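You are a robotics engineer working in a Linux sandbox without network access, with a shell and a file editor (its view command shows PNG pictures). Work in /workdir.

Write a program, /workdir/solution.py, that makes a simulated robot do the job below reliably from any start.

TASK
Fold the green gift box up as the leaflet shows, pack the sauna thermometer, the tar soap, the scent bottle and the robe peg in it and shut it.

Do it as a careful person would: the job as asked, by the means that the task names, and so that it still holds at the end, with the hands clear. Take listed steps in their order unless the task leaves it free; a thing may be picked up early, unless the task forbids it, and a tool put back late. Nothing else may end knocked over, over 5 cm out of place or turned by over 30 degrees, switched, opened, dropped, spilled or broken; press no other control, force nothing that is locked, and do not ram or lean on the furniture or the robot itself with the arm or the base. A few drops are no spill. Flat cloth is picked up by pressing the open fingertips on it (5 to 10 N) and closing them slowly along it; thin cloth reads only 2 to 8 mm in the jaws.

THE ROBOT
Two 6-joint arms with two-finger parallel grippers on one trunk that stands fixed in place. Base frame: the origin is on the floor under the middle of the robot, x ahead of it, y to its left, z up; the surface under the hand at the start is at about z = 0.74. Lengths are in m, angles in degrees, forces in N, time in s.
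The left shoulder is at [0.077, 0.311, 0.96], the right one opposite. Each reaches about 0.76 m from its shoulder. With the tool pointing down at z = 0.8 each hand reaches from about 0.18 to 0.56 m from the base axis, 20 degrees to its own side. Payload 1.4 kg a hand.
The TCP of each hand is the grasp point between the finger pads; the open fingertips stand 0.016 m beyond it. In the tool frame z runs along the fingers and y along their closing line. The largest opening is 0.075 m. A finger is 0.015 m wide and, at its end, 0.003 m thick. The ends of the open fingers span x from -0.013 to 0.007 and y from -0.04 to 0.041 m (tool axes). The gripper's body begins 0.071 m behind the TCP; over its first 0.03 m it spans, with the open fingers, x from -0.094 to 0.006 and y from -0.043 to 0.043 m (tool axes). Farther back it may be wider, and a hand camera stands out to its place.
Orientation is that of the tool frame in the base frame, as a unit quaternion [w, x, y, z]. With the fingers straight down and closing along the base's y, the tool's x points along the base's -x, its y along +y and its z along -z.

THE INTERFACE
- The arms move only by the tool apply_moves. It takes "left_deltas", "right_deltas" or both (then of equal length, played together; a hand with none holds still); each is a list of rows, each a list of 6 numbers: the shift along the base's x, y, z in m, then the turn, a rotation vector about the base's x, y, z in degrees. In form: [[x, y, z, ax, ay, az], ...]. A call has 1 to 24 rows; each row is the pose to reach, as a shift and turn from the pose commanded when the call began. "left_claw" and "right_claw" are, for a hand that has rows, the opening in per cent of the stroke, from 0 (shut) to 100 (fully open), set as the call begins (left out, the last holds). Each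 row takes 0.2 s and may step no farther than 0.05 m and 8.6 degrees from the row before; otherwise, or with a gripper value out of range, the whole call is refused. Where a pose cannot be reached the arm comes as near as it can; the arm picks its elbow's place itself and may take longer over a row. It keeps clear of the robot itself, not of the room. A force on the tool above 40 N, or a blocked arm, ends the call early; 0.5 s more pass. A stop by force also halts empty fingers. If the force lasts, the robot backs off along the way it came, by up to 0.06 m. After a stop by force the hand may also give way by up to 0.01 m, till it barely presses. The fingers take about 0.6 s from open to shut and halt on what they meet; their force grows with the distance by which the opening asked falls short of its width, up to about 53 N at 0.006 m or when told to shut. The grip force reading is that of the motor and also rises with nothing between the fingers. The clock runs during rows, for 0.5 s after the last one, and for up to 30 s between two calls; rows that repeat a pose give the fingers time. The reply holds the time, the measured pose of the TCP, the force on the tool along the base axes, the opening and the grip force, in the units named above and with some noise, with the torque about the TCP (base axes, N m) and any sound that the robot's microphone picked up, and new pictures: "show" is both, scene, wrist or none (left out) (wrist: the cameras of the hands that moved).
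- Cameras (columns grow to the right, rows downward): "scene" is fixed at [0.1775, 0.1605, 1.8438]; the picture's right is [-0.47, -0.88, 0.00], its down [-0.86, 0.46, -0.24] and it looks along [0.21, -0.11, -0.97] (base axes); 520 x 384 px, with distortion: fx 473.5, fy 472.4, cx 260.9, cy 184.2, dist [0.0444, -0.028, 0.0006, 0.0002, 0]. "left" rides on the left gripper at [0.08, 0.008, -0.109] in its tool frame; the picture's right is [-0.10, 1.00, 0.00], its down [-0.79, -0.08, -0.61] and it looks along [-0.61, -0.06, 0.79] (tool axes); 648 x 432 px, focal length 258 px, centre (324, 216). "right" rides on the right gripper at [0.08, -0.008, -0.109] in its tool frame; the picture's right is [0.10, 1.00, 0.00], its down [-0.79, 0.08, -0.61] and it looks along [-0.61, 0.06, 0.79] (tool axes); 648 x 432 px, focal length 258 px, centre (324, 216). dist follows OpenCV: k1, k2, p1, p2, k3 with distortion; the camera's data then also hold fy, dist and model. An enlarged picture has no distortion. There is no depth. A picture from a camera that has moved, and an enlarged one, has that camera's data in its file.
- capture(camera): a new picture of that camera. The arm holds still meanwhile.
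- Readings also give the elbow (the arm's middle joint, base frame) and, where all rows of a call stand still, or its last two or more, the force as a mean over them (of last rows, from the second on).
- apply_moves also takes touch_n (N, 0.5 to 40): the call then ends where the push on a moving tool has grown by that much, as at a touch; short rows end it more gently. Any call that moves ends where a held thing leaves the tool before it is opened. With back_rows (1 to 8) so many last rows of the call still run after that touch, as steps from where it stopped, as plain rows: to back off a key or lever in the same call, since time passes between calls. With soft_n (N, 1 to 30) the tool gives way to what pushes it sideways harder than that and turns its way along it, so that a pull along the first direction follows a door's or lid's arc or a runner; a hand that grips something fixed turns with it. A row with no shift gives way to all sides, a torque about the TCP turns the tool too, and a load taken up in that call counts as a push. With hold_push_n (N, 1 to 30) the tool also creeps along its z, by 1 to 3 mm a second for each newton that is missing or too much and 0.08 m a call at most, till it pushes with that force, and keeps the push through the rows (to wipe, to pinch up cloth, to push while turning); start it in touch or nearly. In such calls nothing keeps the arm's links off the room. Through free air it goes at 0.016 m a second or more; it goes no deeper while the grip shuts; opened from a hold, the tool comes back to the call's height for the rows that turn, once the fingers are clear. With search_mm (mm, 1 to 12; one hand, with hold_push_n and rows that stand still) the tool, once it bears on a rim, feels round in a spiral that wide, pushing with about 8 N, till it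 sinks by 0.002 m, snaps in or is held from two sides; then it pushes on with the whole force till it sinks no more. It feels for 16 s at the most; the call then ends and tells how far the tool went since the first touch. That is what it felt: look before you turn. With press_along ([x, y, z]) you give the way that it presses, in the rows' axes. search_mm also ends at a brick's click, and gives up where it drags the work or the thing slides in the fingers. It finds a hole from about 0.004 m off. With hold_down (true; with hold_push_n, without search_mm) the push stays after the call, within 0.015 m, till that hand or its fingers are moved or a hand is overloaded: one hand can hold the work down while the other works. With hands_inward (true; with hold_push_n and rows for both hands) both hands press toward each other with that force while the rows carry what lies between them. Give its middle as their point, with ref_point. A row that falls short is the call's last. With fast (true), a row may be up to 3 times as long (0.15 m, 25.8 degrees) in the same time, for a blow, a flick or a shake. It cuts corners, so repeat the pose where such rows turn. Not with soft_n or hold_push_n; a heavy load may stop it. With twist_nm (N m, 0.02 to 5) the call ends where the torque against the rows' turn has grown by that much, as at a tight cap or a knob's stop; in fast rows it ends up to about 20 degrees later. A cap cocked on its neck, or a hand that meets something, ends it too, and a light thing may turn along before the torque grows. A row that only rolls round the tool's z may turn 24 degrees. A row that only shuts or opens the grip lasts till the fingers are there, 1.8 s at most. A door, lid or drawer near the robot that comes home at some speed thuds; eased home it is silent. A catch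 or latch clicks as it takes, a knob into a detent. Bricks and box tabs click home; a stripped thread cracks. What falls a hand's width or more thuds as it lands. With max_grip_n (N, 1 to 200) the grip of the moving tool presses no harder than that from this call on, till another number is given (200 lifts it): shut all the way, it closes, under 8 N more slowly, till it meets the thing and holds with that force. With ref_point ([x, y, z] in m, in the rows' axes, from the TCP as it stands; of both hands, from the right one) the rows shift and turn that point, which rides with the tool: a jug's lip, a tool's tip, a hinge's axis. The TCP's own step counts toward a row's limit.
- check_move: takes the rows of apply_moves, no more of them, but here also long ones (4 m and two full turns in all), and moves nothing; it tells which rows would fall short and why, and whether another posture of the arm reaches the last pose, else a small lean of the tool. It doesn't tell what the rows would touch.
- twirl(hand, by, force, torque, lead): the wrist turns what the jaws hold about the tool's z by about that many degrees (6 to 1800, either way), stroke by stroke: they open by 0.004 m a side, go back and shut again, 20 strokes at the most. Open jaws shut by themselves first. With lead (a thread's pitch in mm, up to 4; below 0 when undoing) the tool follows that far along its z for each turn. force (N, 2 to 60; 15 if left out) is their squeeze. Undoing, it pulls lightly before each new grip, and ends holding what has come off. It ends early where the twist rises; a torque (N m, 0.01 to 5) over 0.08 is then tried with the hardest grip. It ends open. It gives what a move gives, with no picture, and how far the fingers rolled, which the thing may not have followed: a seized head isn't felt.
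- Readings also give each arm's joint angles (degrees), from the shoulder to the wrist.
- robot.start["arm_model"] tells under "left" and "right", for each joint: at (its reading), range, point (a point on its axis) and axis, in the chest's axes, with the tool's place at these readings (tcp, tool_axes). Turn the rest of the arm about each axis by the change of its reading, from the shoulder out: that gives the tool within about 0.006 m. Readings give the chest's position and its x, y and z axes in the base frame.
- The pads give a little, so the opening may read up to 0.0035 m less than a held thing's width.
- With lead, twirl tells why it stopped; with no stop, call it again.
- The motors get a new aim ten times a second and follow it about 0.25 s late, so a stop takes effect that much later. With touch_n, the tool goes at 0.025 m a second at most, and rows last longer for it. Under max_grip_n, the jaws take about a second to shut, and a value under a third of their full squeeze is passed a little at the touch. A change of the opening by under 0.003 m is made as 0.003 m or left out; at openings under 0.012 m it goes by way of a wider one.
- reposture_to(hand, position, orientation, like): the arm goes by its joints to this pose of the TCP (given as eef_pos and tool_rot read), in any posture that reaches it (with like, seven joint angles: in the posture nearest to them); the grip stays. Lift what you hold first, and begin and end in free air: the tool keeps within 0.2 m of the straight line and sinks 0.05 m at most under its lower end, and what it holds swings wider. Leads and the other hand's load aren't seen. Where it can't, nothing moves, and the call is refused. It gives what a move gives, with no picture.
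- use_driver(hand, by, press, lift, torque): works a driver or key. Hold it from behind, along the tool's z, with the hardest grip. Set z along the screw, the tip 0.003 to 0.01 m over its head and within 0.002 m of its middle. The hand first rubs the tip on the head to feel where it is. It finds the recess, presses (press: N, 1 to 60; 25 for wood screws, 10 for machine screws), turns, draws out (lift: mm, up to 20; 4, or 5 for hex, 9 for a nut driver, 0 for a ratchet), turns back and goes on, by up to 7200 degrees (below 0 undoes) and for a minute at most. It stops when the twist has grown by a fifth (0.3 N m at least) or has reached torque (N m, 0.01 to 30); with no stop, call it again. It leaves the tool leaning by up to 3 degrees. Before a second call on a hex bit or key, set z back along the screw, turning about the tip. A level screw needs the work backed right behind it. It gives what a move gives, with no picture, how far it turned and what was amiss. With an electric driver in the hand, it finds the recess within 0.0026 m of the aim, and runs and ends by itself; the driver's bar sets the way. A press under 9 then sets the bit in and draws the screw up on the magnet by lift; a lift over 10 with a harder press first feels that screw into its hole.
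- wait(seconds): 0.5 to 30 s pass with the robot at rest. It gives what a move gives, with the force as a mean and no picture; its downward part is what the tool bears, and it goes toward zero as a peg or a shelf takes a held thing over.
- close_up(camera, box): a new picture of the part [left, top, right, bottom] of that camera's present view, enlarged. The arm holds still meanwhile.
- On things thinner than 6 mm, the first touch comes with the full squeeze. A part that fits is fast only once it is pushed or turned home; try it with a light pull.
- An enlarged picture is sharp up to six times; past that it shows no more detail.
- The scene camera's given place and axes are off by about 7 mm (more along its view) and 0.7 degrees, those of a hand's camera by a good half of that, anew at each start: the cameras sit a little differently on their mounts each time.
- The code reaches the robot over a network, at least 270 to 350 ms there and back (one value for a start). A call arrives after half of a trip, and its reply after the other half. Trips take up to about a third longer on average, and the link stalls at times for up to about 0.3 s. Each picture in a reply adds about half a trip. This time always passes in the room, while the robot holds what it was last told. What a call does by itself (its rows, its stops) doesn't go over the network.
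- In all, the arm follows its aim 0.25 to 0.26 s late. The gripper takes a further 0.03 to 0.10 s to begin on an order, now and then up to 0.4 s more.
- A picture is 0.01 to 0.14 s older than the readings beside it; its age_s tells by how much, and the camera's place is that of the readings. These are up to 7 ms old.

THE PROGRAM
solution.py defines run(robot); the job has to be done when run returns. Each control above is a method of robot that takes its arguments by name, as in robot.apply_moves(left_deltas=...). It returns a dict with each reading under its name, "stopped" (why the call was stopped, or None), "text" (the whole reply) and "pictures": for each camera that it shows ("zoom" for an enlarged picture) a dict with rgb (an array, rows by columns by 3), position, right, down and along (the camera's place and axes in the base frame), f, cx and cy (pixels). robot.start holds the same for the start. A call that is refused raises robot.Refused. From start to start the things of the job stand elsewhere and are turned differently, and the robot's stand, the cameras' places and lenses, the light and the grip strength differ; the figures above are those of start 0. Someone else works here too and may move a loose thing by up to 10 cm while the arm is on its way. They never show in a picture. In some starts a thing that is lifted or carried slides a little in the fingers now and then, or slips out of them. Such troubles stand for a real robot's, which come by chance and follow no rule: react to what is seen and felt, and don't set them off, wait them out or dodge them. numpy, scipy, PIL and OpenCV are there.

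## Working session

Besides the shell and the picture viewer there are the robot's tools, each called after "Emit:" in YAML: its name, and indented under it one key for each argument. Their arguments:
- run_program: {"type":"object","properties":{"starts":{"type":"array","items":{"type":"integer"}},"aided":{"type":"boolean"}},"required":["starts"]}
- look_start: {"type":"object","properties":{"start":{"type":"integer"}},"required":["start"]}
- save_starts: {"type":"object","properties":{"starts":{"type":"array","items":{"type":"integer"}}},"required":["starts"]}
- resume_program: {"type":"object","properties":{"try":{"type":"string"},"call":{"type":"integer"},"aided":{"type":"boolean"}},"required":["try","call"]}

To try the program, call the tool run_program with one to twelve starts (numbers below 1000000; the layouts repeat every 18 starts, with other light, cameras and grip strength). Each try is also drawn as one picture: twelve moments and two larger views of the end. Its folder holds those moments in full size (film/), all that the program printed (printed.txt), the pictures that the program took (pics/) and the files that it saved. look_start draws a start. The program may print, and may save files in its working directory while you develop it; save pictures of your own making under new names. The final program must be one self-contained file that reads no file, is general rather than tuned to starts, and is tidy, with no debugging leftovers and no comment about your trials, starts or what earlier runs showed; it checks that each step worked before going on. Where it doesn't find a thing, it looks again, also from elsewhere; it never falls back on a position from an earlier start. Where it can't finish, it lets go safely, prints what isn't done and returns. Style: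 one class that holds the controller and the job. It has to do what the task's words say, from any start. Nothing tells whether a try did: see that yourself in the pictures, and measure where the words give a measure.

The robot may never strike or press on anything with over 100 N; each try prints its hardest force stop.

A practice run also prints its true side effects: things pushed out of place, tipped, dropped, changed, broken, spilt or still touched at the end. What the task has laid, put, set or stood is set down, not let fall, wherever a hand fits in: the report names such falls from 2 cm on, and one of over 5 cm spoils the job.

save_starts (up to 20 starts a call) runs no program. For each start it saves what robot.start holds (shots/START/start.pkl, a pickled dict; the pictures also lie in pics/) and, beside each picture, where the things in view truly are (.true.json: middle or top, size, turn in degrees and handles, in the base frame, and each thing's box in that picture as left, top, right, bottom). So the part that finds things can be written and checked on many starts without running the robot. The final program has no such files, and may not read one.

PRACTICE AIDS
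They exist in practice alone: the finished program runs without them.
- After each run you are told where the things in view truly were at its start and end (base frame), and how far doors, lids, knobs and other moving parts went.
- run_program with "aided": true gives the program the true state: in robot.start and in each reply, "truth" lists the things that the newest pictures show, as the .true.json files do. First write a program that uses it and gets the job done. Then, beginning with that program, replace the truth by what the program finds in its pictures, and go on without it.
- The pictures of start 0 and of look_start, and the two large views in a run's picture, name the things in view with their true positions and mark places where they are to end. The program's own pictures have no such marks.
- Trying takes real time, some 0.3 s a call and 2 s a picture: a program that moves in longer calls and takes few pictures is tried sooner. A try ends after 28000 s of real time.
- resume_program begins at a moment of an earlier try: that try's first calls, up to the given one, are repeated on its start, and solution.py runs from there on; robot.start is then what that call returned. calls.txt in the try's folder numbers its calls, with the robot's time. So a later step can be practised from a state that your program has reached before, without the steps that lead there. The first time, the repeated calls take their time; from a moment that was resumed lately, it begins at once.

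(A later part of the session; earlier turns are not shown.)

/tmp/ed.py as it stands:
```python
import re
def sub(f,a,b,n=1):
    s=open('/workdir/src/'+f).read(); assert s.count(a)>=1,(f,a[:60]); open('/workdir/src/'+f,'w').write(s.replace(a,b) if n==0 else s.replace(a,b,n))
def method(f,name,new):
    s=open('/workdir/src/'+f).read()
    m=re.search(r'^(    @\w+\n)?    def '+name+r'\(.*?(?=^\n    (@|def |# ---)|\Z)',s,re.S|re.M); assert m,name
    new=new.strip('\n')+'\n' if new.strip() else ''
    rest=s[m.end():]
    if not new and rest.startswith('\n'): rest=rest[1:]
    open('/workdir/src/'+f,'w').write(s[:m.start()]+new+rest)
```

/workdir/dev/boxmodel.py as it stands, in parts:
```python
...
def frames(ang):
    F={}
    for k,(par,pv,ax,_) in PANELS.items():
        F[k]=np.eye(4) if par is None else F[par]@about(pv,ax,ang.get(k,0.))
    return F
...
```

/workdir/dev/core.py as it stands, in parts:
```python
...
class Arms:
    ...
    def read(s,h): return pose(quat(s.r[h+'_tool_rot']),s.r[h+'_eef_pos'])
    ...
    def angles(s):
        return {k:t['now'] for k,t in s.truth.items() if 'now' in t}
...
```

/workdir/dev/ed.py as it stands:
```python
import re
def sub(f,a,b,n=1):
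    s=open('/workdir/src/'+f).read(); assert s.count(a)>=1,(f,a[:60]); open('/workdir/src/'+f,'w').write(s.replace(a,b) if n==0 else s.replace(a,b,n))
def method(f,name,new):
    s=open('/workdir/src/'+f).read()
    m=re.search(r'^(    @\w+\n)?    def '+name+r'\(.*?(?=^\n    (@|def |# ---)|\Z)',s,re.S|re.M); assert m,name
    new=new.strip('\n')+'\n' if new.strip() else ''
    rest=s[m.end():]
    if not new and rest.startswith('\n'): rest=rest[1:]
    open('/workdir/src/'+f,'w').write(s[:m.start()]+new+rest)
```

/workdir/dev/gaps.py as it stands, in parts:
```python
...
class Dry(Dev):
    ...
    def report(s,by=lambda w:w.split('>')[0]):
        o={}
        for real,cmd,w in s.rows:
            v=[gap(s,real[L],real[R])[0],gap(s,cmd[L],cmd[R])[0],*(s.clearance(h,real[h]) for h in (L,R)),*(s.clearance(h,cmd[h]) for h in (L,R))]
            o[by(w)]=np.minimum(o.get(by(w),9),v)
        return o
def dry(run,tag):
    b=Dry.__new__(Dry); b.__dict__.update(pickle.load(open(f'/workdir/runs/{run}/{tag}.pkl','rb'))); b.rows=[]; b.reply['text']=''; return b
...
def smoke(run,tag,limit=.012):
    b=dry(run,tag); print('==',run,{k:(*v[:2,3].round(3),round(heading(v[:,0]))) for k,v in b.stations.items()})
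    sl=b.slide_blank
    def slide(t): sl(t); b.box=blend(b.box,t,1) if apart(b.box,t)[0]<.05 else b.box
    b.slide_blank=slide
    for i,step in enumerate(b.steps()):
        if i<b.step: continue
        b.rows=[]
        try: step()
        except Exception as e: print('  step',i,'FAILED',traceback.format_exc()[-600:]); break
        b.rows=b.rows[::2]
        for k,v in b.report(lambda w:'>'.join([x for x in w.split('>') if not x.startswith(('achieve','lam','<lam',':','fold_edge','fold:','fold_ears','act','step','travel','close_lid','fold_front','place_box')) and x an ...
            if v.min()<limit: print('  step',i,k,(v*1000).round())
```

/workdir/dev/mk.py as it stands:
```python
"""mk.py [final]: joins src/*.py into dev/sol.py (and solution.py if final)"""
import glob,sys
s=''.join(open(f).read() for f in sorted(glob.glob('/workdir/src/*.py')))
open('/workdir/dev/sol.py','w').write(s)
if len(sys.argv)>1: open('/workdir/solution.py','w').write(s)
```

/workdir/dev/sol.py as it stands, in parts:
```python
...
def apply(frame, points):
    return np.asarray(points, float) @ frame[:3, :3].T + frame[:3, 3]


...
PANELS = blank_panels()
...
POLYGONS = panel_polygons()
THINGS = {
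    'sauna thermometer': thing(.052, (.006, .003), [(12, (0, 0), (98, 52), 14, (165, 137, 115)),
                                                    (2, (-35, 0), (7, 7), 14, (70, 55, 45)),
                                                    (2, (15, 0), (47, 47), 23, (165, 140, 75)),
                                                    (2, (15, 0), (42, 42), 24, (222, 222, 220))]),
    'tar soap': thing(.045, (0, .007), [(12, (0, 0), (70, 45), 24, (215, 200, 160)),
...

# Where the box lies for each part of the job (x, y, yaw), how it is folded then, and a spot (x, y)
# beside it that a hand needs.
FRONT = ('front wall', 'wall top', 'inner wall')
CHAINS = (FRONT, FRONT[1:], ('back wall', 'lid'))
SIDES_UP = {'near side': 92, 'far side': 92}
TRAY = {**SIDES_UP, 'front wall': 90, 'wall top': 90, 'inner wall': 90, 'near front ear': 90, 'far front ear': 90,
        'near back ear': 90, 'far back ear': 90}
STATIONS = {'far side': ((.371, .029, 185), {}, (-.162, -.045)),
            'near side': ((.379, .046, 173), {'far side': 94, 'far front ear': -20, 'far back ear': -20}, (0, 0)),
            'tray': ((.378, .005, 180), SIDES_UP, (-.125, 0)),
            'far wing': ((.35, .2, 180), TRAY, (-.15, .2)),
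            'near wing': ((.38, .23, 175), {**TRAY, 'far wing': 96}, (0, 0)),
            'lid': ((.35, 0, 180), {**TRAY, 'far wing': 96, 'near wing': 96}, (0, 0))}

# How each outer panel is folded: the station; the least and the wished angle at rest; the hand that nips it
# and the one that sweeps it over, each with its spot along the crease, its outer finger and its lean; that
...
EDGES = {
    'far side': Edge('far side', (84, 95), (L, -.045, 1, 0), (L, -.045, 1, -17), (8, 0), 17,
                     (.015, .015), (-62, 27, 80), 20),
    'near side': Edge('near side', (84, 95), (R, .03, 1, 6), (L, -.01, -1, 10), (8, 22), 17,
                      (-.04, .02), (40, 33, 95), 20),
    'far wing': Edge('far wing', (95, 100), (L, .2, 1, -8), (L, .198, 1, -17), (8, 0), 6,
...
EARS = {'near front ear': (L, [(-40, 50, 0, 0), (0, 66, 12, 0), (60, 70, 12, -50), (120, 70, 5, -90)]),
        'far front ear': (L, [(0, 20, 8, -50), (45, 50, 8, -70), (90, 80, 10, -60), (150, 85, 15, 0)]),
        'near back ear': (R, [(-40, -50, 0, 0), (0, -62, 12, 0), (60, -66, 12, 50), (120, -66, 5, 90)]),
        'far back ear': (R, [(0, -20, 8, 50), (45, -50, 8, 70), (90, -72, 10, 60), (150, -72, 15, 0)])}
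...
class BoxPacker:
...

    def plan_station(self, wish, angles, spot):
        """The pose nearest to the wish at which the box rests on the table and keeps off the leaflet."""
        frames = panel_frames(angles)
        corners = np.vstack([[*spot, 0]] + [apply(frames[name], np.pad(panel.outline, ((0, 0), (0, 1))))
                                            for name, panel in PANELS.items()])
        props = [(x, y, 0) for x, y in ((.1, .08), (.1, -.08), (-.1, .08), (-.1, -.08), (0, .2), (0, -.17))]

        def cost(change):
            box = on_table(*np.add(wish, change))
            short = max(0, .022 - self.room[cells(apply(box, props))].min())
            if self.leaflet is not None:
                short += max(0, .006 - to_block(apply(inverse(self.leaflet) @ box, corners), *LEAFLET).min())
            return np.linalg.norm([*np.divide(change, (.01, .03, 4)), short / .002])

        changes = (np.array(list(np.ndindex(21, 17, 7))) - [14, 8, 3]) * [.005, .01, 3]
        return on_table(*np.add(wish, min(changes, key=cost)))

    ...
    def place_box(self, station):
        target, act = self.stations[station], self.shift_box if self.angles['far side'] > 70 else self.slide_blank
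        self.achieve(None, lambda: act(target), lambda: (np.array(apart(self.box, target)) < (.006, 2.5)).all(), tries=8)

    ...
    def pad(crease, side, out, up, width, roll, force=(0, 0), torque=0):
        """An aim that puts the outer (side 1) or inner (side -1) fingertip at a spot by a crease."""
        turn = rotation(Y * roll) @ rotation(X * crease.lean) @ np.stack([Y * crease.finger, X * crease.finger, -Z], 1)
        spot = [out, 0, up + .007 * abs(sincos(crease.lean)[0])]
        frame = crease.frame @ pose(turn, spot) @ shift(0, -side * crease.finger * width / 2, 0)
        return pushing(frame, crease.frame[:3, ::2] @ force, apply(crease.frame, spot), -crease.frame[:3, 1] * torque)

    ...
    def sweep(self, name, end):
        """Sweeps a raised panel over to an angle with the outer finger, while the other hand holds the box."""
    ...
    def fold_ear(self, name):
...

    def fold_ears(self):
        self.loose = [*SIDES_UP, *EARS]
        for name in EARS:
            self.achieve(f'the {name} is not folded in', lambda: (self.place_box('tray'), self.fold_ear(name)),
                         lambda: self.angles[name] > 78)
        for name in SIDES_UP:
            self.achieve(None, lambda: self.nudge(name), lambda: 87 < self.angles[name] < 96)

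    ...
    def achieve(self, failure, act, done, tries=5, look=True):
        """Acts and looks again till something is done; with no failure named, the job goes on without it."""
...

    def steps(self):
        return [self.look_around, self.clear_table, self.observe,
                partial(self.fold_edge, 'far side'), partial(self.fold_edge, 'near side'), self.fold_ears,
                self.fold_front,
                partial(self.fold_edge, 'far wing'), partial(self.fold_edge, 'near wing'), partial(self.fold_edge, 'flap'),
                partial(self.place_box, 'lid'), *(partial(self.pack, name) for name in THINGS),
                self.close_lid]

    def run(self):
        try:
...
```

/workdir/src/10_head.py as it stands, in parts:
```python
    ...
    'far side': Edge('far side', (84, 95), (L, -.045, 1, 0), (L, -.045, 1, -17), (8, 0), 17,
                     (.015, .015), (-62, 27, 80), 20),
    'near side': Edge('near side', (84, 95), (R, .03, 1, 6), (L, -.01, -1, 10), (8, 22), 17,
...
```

```bash
cd /workdir; cat > /tmp/e.py <<'E'
from ed import *
s=open('/workdir/src/10_head.py').read()
a=s.index("STATIONS = {"); b_=s.index("# How each outer")
s=s[:a]+"""STATIONS = {'far side': ((.371, .029, 185), {}, [(-.162, -.045)]),
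            'near side': ((.379, .046, 173), {'far side': 94, 'far front ear': -20, 'far back ear': -20}, []),
            'far ears': ((.378, .005, 180), SIDES_UP, [(-.185, -.12), (-.165, .12)]),
            'near ears': ((.378, .005, 180), SIDES_UP, []),
            'far wing': ((.35, .2, 180), TRAY, [(-.155, .2)]),
            'near wing': ((.38, .23, 175), {**TRAY, 'far wing': 96}, []),
            'lid': ((.35, 0, 180), {**TRAY, 'far wing': 96, 'near wing': 96}, [])}

"""+s[b_:]
s=s.replace("and a spot (x, y)\n# beside it that a hand needs.","and spots (x, y)\n# beside it that a hand needs.")
open('/workdir/src/10_head.py','w').write(s)
sub('40_handle.py',"def plan_station(self, wish, angles, spot):","def plan_station(self, wish, angles, spots):")
sub('40_handle.py',"""        corners = np.vstack([[*spot, 0]] + [apply(frames[name], np.pad(panel.outline, ((0, 0), (0, 1))))
                                            for name, panel in PANELS.items()])
""","""        corners = np.vstack([[*spot, 0] for spot in spots]
                            + [apply(frames[name], face) for name, (face, _) in zip(PANELS, POLYGONS)])
""")
sub('40_handle.py',"(np.array(list(np.ndindex(21, 17, 7))) - [14, 8, 3])","(np.array(list(np.ndindex(25, 17, 7))) - [18, 8, 3])")
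method('50_fold.py','fold_ears','''
    def fold_ears(self, end):
        """Folds in the two ears of the far or the near side, and sets that side upright."""
        def fold(name):
            self.place_box(end + ' ears')
            self.fold_ear(name)

        self.loose = [*SIDES_UP, *EARS]
        for name in (end + ' front ear', end + ' back ear'):
            self.achieve(f'the {name} is not folded in', partial(fold, name), lambda: self.angles[name] > 78)
        self.achieve(None, partial(self.nudge, end + ' side'), lambda: 87 < self.angles[end + ' side'] < 96)
''')
sub('50_fold.py',"self.place_box('tray')","self.place_box('near ears')")
method('70_job.py','steps','''
    def steps(self):
        return [self.look_around, self.clear_table, self.observe,
                partial(self.fold_edge, 'far side'), partial(self.fold_edge, 'near side'),
                partial(self.fold_ears, 'far'), partial(self.fold_ears, 'near'), self.fold_front,
                partial(self.fold_edge, 'far wing'), partial(self.fold_edge, 'near wing'), partial(self.fold_edge, 'flap'),
                partial(self.place_box, 'lid'), *(partial(self.pack, name) for name in THINGS),
                self.close_lid]
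''')
s=open('/workdir/dev/gaps.py').read()
s=s.replace("b=dry(run,tag); print('==',run,","b=dry(run,tag); b.stations={n:b.plan_station(*v) for n,v in STATIONS.items()}; print('==',run,")
open('/workdir/dev/gaps.py','w').write(s)
E
tools/py /tmp/e.py; python3 dev/mk.py; cat > /tmp/t.py <<'E'
from gaps import *
import sol
for r in (3,14): smoke(f'096_start{r}','s2',.006)
base=EDGES['far side']
for spot,hold in (((.015,.015),(-62,27,80)),((.015,.025),(-62,27,80)),((.025,.015),(-62,27,80)),((.03,.02),(-62,27,80)),((.015,.015),(-62,35,80)),((.015,.015),(-62,35,95)),((.015,.015),(-62,35,65)),((.015,.015),(-75,30,80)),((.015,.015),(-50,30,80)),((.025,.02),(-62,33,80))):
    EDGES['far side']=base._replace(spot=spot,hold=hold)
    b=dry('096_start14','s2'); b.box=b.stations['far side']; b.angles['far side']=12; b.sweep('far side',160); 
    c=np.array([r[1][R] for r in b.rows])
    print(spot,hold,(np.min(list(b.report().values()),0)*1000).round(),np.abs(c[:,3]).max().round(),np.abs(c[:,5]).max().round(),max(np.abs(r[1][R]-r[0][R]).max() for r in b.rows).round())
E
time tools/py /tmp/t.py
```

```text
== 096_start3 {'far side': ((0.331), (-0.001), -169), 'near side': ((0.359), (0.056), 179), 'far ears': ((0.338), (0.085), 177), 'near ears': ((0.368), (-0.005), -177), 'far wing': ((0.345), (0.2), 177), 'near wing': ((0.37), (0.23), 172), 'lid': ((0.35), (0.0), 180)}
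  step 3 nip:1294 [344. 337.   6. 158. -15. 158.]
  step 3 nip:1295 [359. 371.   9. 158. -12. 158.]
  step 3 nip:1298 [322. 343.  17. 158.  -4. 158.]
  step 3 sweep:1348 [25. -1. 63. 82. 77. 65.]
  step 4 nip:1294 [213. 211. 159.  14. 164.   1.]
  step 4 nip:1295 [224. 243. 159.  17. 164.   4.]
  step 4 sweep:1338 [66. 42.  3. 21.  2. 19.]
  step 5 fold_ear:1400>approach:1121 [159. 154.  -8.  27. -12.  26.]
  step 5 fold_ear:1401>hold_down:1305 [188. 188.  -8.  27. -12.  26.]
  step 5 fold_ear:1402 [186. 191. -13.   0. -18.  -1.]
  step 5 fold_ear:1403 [49. 69.  6. 19.  1. 20.]
  step 6 fold_ear:1402 [171. 165.   3.  -0.   5.   9.]
  step 8 nip:1294 [290. 282.  10. 158.  -2. 158.]
  step 9 nip:1294 [194. 192. 159.  10. 164.   3.]
  step 9 sweep:1338 [51. 72. -1. 66. -2. 30.]
== 096_start14 {'far side': ((0.366), (0.029), -175), 'near side': ((0.379), (0.046), 173), 'far ears': ((0.373), (0.005), 180), 'near ears': ((0.378), (0.005), 180), 'far wing': ((0.35), (0.2), 180), 'near wing': ((0.38), (0.23), 175), 'lid': ((0.35), (0.0), 180)}
  step 3 sweep:1348 [ 20. -15.  96. 113. 126.  92.]
  step 3 sweep:1358 [ 20.  -7.  82. 113.  83.  96.]
  step 5 fold_ear:1402 [172. 188.  49.   3.  48.   4.]
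  step 6 fold_ear:1402 [159. 159.   2.   0.   2.  -1.]
  step 10 sweep:1344 [  3.  21.  96.  89.  75. 101.]
  step 10 sweep:1348 [  5.  12.  96. 100.  81. 107.]
  step 10 sweep:1358 [ 4. 21. 96. 92. 84. 95.]
(0.015, 0.015) (-62, 27, 80) [ 14. -14.  43. 113.  47.  71.] 68.0 96.0 14.0
(0.015, 0.025) (-62, 27, 80) [ 21.  -7.  43. 114.  47.  73.] 68.0 95.0 14.0
(0.025, 0.015) (-62, 27, 80) [ 15.  -9.  43. 104.  47.  62.] 68.0 97.0 14.0
(0.03, 0.02) (-62, 27, 80) [17. -2. 43. 99. 47. 58.] 68.0 97.0 14.0
(0.015, 0.015) (-62, 35, 80) [ 22.   1.  43. 109.  47.  68.] 68.0 96.0 15.0
(0.015, 0.015) (-62, 35, 95) [ 12.  -8.  43. 106.  47.  97.] 68.0 93.0 18.0
(0.015, 0.015) (-62, 35, 65) [16.  7. 43. 88. 47. 40.] 68.0 99.0 18.0
(0.015, 0.015) (-75, 30, 80) [ 12. -20.  43. 121.  47.  86.] 68.0 110.0 15.0
(0.015, 0.015) (-50, 30, 80) [12.  3. 43. 98. 47. 58.] 68.0 84.0 14.0
(0.025, 0.02) (-62, 33, 80) [ 23.   6.  43. 101.  47.  60.] 68.0 96.0 15.0
real	0m15.517s
user	0m14.825s
sys	0m0.788s
```

```bash
cd /workdir; cat > /tmp/e.py <<'E'
from ed import *
sub('10_head.py',"(.015, .015), (-62, 27, 80), 20),","(.02, .018), (-55, 33, 80), 20),")
sub('10_head.py',"[(-.185, -.12), (-.165, .12)]","[(-.185, y) for y in (-.14, -.07, .07, .14)]")
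E
tools/py /tmp/e.py; python3 dev/mk.py; cat > /tmp/t.py <<'E'
from gaps import *
for r in (3,): smoke(f'096_start{r}','s2',.003)
E
time tools/py /tmp/t.py
```

```text
== 096_start3 {'far side': ((0.331), (-0.001), -169), 'near side': ((0.359), (0.056), 179), 'far ears': ((0.313), (-0.075), -174), 'near ears': ((0.368), (-0.005), -177), 'far wing': ((0.345), (0.2), 177), 'near wing': ((0.37), (0.23), 172), 'lid': ((0.35), (0.0), 180)}
  step 3 nip:1294 [344. 337.   6. 158. -15. 158.]
  step 3 nip:1295 [359. 371.   9. 158. -12. 158.]
  step 3 nip:1298 [322. 343.  17. 158.  -4. 158.]
  step 4 nip:1294 [213. 211. 159.  14. 164.   1.]
  step 4 sweep:1338 [66. 42.  3. 21.  2. 19.]
  TROUBLE a pose is out of the left hand's reach achieve:1657>fold:1429>fold_ear:1403>go:552>move:519
  TROUBLE a pose is out of the left hand's reach achieve:1657>fold:1429>fold_ear:1403>go:552>move:519
  TROUBLE a pose is out of the left hand's reach achieve:1657>fold:1429>fold_ear:1403>go:552>move:519
  TROUBLE a pose is out of the left hand's reach achieve:1657>fold:1429>fold_ear:1403>go:552>move:519
  TROUBLE a pose is out of the left hand's reach achieve:1657>fold:1429>fold_ear:1403>go:552>move:519
  step 5 FAILED Traceback (most recent call last):
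  File "/workdir/dev/gaps.py", line 83, in smoke
    try: step()
         ~~~~^^
  File "/workdir/dev/sol.py", line 1433, in fold_ears
    self.achieve(f'the {name} is not folded in', partial(fold, name), lambda: self.angles[name] > 78)
    ~~~~~~~~~~~~^^^^^^^^^^^^^^^^^^^^^^^^^^^^^^^^^^^^^^^^^^^^^^^^^^^^^^^^^^^^^^^^^^^^^^^^^^^^^^^^^^^^^
  File "/workdir/dev/sol.py", line 1664, in achieve
    raise Unfinished(failure)
sol.Unfinished: the far front ear is not folded in

real	0m3.607s
user	0m3.607s
sys	0m0.150s
```

Emit:
run_program:
  starts: [1,2,3,14]
  aided: true

```text
start 1: the program ran to its end; ended at 1357 s after 621 calls; force stops 0; side effects: none; picture: runs/097_start1/film.png
truly, at the start (base frame, m): green gift box middle [0.334, -0.017, 0.741], turned -4.0 degrees; sauna thermometer middle [0.341, 0.368, 0.752], turned 136.0 degrees; green gift box inside top [0.334, -0.016, 0.743], turned -4.0 degrees; tar soap middle [0.502, 0.288, 0.752], turned 4.0 degrees; scent bottle middle [0.358, -0.509, 0.752], turned -128.0 degrees; robe peg middle [0.424, -0.341, 0.755], turned -98.0 degrees; green gift box wall top middle [0.325, -0.15, 0.741], turned to -0.0 degrees (shut 90.0, open 0.0); green gift box inner wall middle [0.324, -0.177, 0.741], turned to 0.0 degrees (shut 90.0, open 0.0); green gift box back wall middle [0.34, 0.088, 0.741], turned to -0.0 degrees (shut 90.0, open 0.0); green gift box front wall middle [0.327, -0.123, 0.741], turned to -0.0 degrees (shut 90.0, open 0.0); green gift box lid middle [0.346, 0.189, 0.741], turned to 0.0 degrees (shut 90.0, open 0.0); green gift box right front ear middle [0.452, -0.132, 0.741], turned to -0.0 degrees (shut 90.0, open 0.0); green gift box left back ear middle [0.215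, 0.095, 0.741], turned to 0.0 degrees (shut 90.0, open 0.0); green gift box left lid wing middle [0.231, 0.199, 0.741], turned to 0.0 degrees (shut 90.0, open 0.0); green gift box right back ear middle [0.465, 0.08, 0.741], turned to 0.0 degrees (shut 90.0, open 0.0); green gift box right lid wing middle [0.462, 0.185, 0.741], turned to 0.0 degrees (shut 90.0, open 0.0)
truly, at the end (base frame, m): green gift box middle [0.377, -0.005, 0.742], turned -3.0 degrees; sauna thermometer middle [0.352, 0.439, 0.752], turned -152.0 degrees; green gift box inside top [0.378, -0.004, 0.743], turned -3.0 degrees; scent bottle middle [0.358, -0.509, 0.752], turned -128.0 degrees; robe peg middle [0.44, -0.415, 0.755], turned -113.0 degrees; green gift box inner wall middle [0.372, -0.128, 0.791], turned to 1.1 degrees (shut 90.0, open 0.0); green gift box wall top middle [0.372, -0.13, 0.765], turned to 69.3 degrees (shut 90.0, open 0.0); green gift box right front ear middle [0.446, -0.086, 0.766], turned to 90.8 degrees (shut 90.0, open 0.0); green gift box left front ear middle [0.302, -0.079, 0.766], turned to 93.0 degrees (shut 90.0, open 0.0); green gift box front wall middle [0.373, -0.109, 0.751], turned to 24.1 degrees (shut 90.0, open 0.0); green gift box lid middle [0.387, 0.201, 0.741], turned to 0.0 degrees (shut 90.0, open 0.0); green gift box lid flap middle [0.391, 0.297, 0.742], turned to 0.0 degrees (shut 90.0, open 0.0); green gift box right side middle [0.479, -0.01, 0.766], turned to 90.0 degrees (shut 90.0, open 0.0); green gift box left side middle [0.276, -0.001, 0.766], turned to 89.4 degrees (shut 90.0, open 0.0); green gift box right back ear middle [0.455, 0.07, 0.765], turned to 89.7 degrees (shut 90.0, open 0.0); green gift box right lid wing middle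 [0.502, 0.199, 0.742], turned to 0.1 degrees (shut 90.0, open 0.0)
truly, parts that move: green gift box wall top turns from 90 (shut) to 0 (open) degrees: -0 at the start, -0.3 to 127.9 on the way, 69.3 at the end; green gift box inner wall turns from 90 (shut) to 0 (open) degrees: 0 at the start, -4.2 to 18 on the way, 1.1 at the end; green gift box back wall turns from 90 (shut) to 0 (open) degrees: -0 at the start, -1.4 to 0.3 on the way, -0 at the end; green gift box front wall turns from 90 (shut) to 0 (open) degrees: -0 at the start, -0.1 to 92.4 on the way, 24.1 at the end; green gift box lid turns from 90 (shut) to 0 (open) degrees: 0 at the start, -0.3 to 1.1 on the way, 0 at the end; green gift box right front ear turns from 90 (shut) to 0 (open) degrees: -0 at the start, -75.2 to 160 on the way, 90.8 at the end; green gift box left back ear turns from 90 (shut) to 0 (open) degrees: 0 at the start, -75.3 to 0.1 on the way, -39.6 at the end; green gift box left lid wing turns from 90 (shut) to 0 (open) degrees: 0 at the start, 0 to 0.9 on the way, 0.7 at the end
sol.Unfinished: the front wall is not locked

start 2: the program ran to its end; ended at 1342 s after 590 calls; force stops 0; side effects: none; picture: runs/097_start2/film.png
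truly, at the start (base frame, m): green gift box middle [0.35, 0.085, 0.741], turned 165.0 degrees; sauna thermometer middle [0.409, 0.457, 0.752], turned -136.0 degrees; green gift box inside top [0.349, 0.083, 0.743], turned 165.0 degrees; tar soap middle [0.53, 0.381, 0.752], turned 133.0 degrees; scent bottle middle [0.516, -0.092, 0.752], turned -89.0 degrees; robe peg middle [0.389, -0.323, 0.755], turned -73.0 degrees; green gift box lid flap middle [0.273, -0.207, 0.741], turned to 0.0 degrees (shut 90.0, open 0.0); green gift box left lid wing middle [0.408, -0.147, 0.741], turned to 0.0 degrees (shut 90.0, open 0.0); green gift box lid middle [0.297, -0.115, 0.741], turned to 0.0 degrees (shut 90.0, open 0.0); green gift box right front ear middle [0.255, 0.221, 0.741], turned to -0.0 degrees (shut 90.0, open 0.0); green gift box inner wall middle [0.39, 0.24, 0.741], turned to -0.0 degrees (shut 90.0, open 0.0); green gift box right lid wing middle [0.185, -0.088, 0.741], turned to 0.0 degrees (shut 90.0, open 0.0); green gift box wall top middle [0.383, 0.214, 0.741], turned to -0.0 degrees (shut 90.0, open 0.0); green gift box front wall middle [0.376, 0.187, 0.741], turned to -0.0 degrees (shut 90.0, open 0.0); green gift box left back ear middle [0.444, -0.049, 0.741], turned to 0.0 degrees (shut 90.0, open 0.0); green gift box back wall middle [0.323, -0.017, 0.741], turned to -0.0 degrees (shut 90.0, open 0.0)
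truly, at the end (base frame, m): green gift box middle [0.357, 0.017, 0.741], turned -179.0 degrees; sauna thermometer middle [0.404, 0.018, 0.755], turned 91.0 degrees; green gift box inside top [0.357, 0.015, 0.743], turned -179.0 degrees; tar soap middle [0.345, -0.014, 0.755], turned 89.0 degrees; scent bottle middle [0.295, 0.012, 0.755], turned -88.0 degrees; robe peg middle [0.344, 0.049, 0.758], turned -32.0 degrees; green gift box wall top middle [0.355, 0.095, 0.79], turned to 83.0 degrees (shut 90.0, open 0.0); green gift box front wall middle [0.355, 0.098, 0.766], turned to 89.4 degrees (shut 90.0, open 0.0); green gift box inner wall middle [0.355, 0.091, 0.767], turned to 96.1 degrees (shut 90.0, open 0.0); green gift box left side middle [0.458, 0.019, 0.766], turned to 91.0 degrees (shut 90.0, open 0.0); green gift box right side middle [0.256, 0.014, 0.766], turned to 90.9 degrees (shut 90.0, open 0.0); green gift box lid middle [0.36, -0.104, 0.853], turned to 37.4 degrees (shut 90.0, open 0.0); green gift box left lid wing middle [0.455, -0.083, 0.858], turned to 94.3 degrees (shut 90.0, open 0.0); green gift box left back ear middle [0.433, -0.06, 0.765], turned to 89.5 degrees (shut 90.0, open 0.0); green gift box back wall middle [0.359, -0.081, 0.759], turned to 47.6 degrees (shut 90.0, open 0.0); leaflet middle [0.685, 0.108, 0.873], turned -87.0 degrees
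truly, parts that move: green gift box lid flap turns from 90 (shut) to 0 (open) degrees: 0 at the start, 0 to 98.7 on the way, 54.5 at the end; green gift box left lid wing turns from 90 (shut) to 0 (open) degrees: 0 at the start, 0 to 164.9 on the way, 94.3 at the end; green gift box lid turns from 90 (shut) to 0 (open) degrees: 0 at the start, -0.5 to 69.1 on the way, 37.4 at the end; green gift box right front ear turns from 90 (shut) to 0 (open) degrees: -0 at the start, -77.7 to 161.6 on the way, 89.6 at the end; green gift box inner wall turns from 90 (shut) to 0 (open) degrees: -0 at the start, -0.2 to 109 on the way, 96.1 at the end; green gift box right lid wing turns from 90 (shut) to 0 (open) degrees: 0 at the start, 0 to 172 on the way, 99.2 at the end; green gift box wall top turns from 90 (shut) to 0 (open) degrees: -0 at the start, -0.3 to 97.1 on the way, 83 at the end; green gift box front wall turns from 90 (shut) to 0 (open) degrees: -0 at the start, -0.1 to 90.6 on the way, 89.4 at the end
sol.Unfinished: the lid is not shut

start 3: the program ran to its end; ended at 573 s after 270 calls; force stops 0; side effects: none; picture: runs/097_start3/film.png
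truly, at the start (base frame, m): green gift box middle [0.283, 0.065, 0.741], turned 171.0 degrees; sauna thermometer middle [0.444, 0.355, 0.752], turned -81.0 degrees; green gift box inside top [0.283, 0.063, 0.743], turned 171.0 degrees; tar soap middle [0.264, 0.345, 0.752], turned 167.0 degrees; scent bottle middle [0.508, -0.36, 0.752], turned 28.0 degrees; robe peg middle [0.347, -0.393, 0.755], turned -178.0 degrees; green gift box front wall middle [0.299, 0.169, 0.741], turned to -0.0 degrees (shut 90.0, open 0.0); green gift box wall top middle [0.303, 0.196, 0.741], turned to -0.0 degrees (shut 90.0, open 0.0); green gift box inner wall middle [0.307, 0.223, 0.741], turned to -0.0 degrees (shut 90.0, open 0.0); green gift box left front ear middle [0.423, 0.152, 0.741], turned to -0.0 degrees (shut 90.0, open 0.0); green gift box left side middle [0.407, 0.046, 0.741], turned to 0.0 degrees (shut 90.0, open 0.0); green gift box right front ear middle [0.175, 0.19, 0.741], turned to -0.0 degrees (shut 90.0, open 0.0); green gift box right side middle [0.159, 0.083, 0.741], turned to 0.0 degrees (shut 90.0, open 0.0); green gift box back wall middle [0.267, -0.04, 0.741], turned to -0.0 degrees (shut 90.0, open 0.0); green gift box left back ear middle [0.391, -0.058, 0.741], turned to 0.0 degrees (shut 90.0, open 0.0); green gift box lid flap middle [0.238, -0.234, 0.741], turned to 0.0 degrees (shut 90.0, open 0.0)
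truly, at the end (base frame, m): green gift box middle [0.361, 0.06, 0.742], turned 179.0 degrees; sauna thermometer middle [0.444, 0.41, 0.752], turned -163.0 degrees; green gift box inside top [0.36, 0.058, 0.743], turned 179.0 degrees; tar soap middle [0.314, 0.473, 0.752], turned -143.0 degrees; scent bottle middle [0.42, -0.499, 0.752], turned -30.0 degrees; robe peg middle [0.281, -0.537, 0.755], turned 166.0 degrees; green gift box wall top middle [0.363, 0.193, 0.742], turned to -0.1 degrees (shut 90.0, open 0.0); green gift box front wall middle [0.363, 0.166, 0.742], turned to 0.6 degrees (shut 90.0, open 0.0); green gift box inner wall middle [0.364, 0.22, 0.742], turned to 0.1 degrees (shut 90.0, open 0.0); green gift box lid flap middle [0.355, -0.242, 0.742], turned to 0.1 degrees (shut 90.0, open 0.0); green gift box lid middle [0.357, -0.146, 0.741], turned to 0.1 degrees (shut 90.0, open 0.0); green gift box left front ear middle [0.479, 0.161, 0.765], turned to -30.2 degrees (shut 90.0, open 0.0); green gift box right front ear middle [0.237, 0.17, 0.742], turned to 0.6 degrees (shut 90.0, open 0.0); green gift box left side middle [0.462, 0.058, 0.766], turned to 89.2 degrees (shut 90.0, open 0.0); green gift box right lid wing middle [0.241, -0.147, 0.742], turned to 0.1 degrees (shut 90.0, open 0.0); green gift box left lid wing middle [0.472, -0.152, 0.742], turned to 0.1 degrees (shut 90.0, open 0.0)
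truly, parts that move: green gift box front wall turns from 90 (shut) to 0 (open) degrees: -0 at the start, -0 to 0.7 on the way, 0.6 at the end; green gift box wall top turns from 90 (shut) to 0 (open) degrees: -0 at the start, -0.2 to -0 on the way, -0.1 at the end; green gift box inner wall turns from 90 (shut) to 0 (open) degrees: -0 at the start, -0 to 0.2 on the way, 0.1 at the end; green gift box left front ear turns from 90 (shut) to 0 (open) degrees: -0 at the start, -75.5 to -0 on the way, -30.2 at the end; green gift box left side turns from 90 (shut) to 0 (open) degrees: 0 at the start, 0 to 160.1 on the way, 89.2 at the end; green gift box right front ear turns from 90 (shut) to 0 (open) degrees: -0 at the start, -0 to 0.6 on the way, 0.6 at the end; green gift box right side turns from 90 (shut) to 0 (open) degrees: 0 at the start, 0 to 0.1 on the way, 0.1 at the end; green gift box back wall turns from 90 (shut) to 0 (open) degrees: -0 at the start, -1.1 to 0.1 on the way, -0.1 at the end
sol.Unfinished: the near side is not folded up

start 14: the program ran to its end; ended at 1363 s after 600 calls; force stops 2, the hardest at 40 N; side effects: none; picture: runs/097_start14/film.png
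truly, at the start (base frame, m): green gift box middle [0.365, -0.029, 0.741], turned -174.0 degrees; sauna thermometer middle [0.694, 0.162, 0.752], turned 120.0 degrees; green gift box inside top [0.365, -0.031, 0.743], turned -174.0 degrees; tar soap middle [0.257, 0.306, 0.752], turned -16.0 degrees; scent bottle middle [0.486, -0.429, 0.752], turned 154.0 degrees; robe peg middle [0.285, -0.439, 0.755], turned 101.0 degrees; green gift box right front ear middle [0.229, 0.064, 0.742], turned to 0.0 degrees (shut 90.0, open 0.0); green gift box right back ear middle [0.251, -0.147, 0.741], turned to 0.0 degrees (shut 90.0, open 0.0); green gift box front wall middle [0.354, 0.076, 0.742], turned to 0.0 degrees (shut 90.0, open 0.0); green gift box wall top middle [0.351, 0.103, 0.742], turned to 0.0 degrees (shut 90.0, open 0.0); green gift box right lid wing middle [0.272, -0.25, 0.741], turned to 0.0 degrees (shut 90.0, open 0.0); green gift box inner wall middle [0.348, 0.13, 0.742], turned to 0.0 degrees (shut 90.0, open 0.0); green gift box right side middle [0.24, -0.042, 0.741], turned to 0.0 degrees (shut 90.0, open 0.0); green gift box back wall middle [0.376, -0.134, 0.741], turned to 0.0 degrees (shut 90.0, open 0.0); green gift box lid middle [0.386, -0.234, 0.742], turned to -0.0 degrees (shut 90.0, open 0.0); green gift box lid flap middle [0.396, -0.33, 0.742], turned to 0.0 degrees (shut 90.0, open 0.0)
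truly, at the end (base frame, m): green gift box middle [0.35, -0.001, 0.741], turned 180.0 degrees; green gift box inside top [0.35, -0.002, 0.743], turned 180.0 degrees; green gift box wall top middle [0.35, 0.078, 0.79], turned to 83.0 degrees (shut 90.0, open 0.0); green gift box front wall middle [0.35, 0.081, 0.766], turned to 89.4 degrees (shut 90.0, open 0.0); green gift box inner wall middle [0.35, 0.074, 0.767], turned to 96.1 degrees (shut 90.0, open 0.0); green gift box lid flap middle [0.35, 0.069, 0.765], turned to 85.3 degrees (shut 90.0, open 0.0); green gift box lid middle [0.35, -0.008, 0.787], turned to 94.4 degrees (shut 90.0, open 0.0); green gift box right side middle [0.249, 0.0, 0.766], turned to 91.4 degrees (shut 90.0, open 0.0); green gift box left side middle [0.451, -0.001, 0.766], turned to 89.8 degrees (shut 90.0, open 0.0); green gift box back wall middle [0.349, -0.083, 0.766], turned to 87.5 degrees (shut 90.0, open 0.0); leaflet middle [0.642, -0.139, 0.873], turned -98.0 degrees
truly, parts that move: green gift box right front ear turns from 90 (shut) to 0 (open) degrees: 0 at the start, -77.9 to 161.5 on the way, 89.6 at the end; green gift box right back ear turns from 90 (shut) to 0 (open) degrees: 0 at the start, -77.9 to 0.3 on the way, -42.6 at the end; green gift box front wall turns from 90 (shut) to 0 (open) degrees: 0 at the start, -0.1 to 90.6 on the way, 89.4 at the end; green gift box wall top turns from 90 (shut) to 0 (open) degrees: 0 at the start, -0.3 to 97.2 on the way, 83 at the end; green gift box right lid wing turns from 90 (shut) to 0 (open) degrees: 0 at the start, 0 to 172 on the way, 100.7 at the end; green gift box inner wall turns from 90 (shut) to 0 (open) degrees: 0 at the start, -0.6 to 108.3 on the way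, 96.1 at the end; green gift box right side turns from 90 (shut) to 0 (open) degrees: 0 at the start, 0 to 160.7 on the way, 91.4 at the end; green gift box back wall turns from 90 (shut) to 0 (open) degrees: 0 at the start, -1.4 to 88.7 on the way, 87.5 at the end
```

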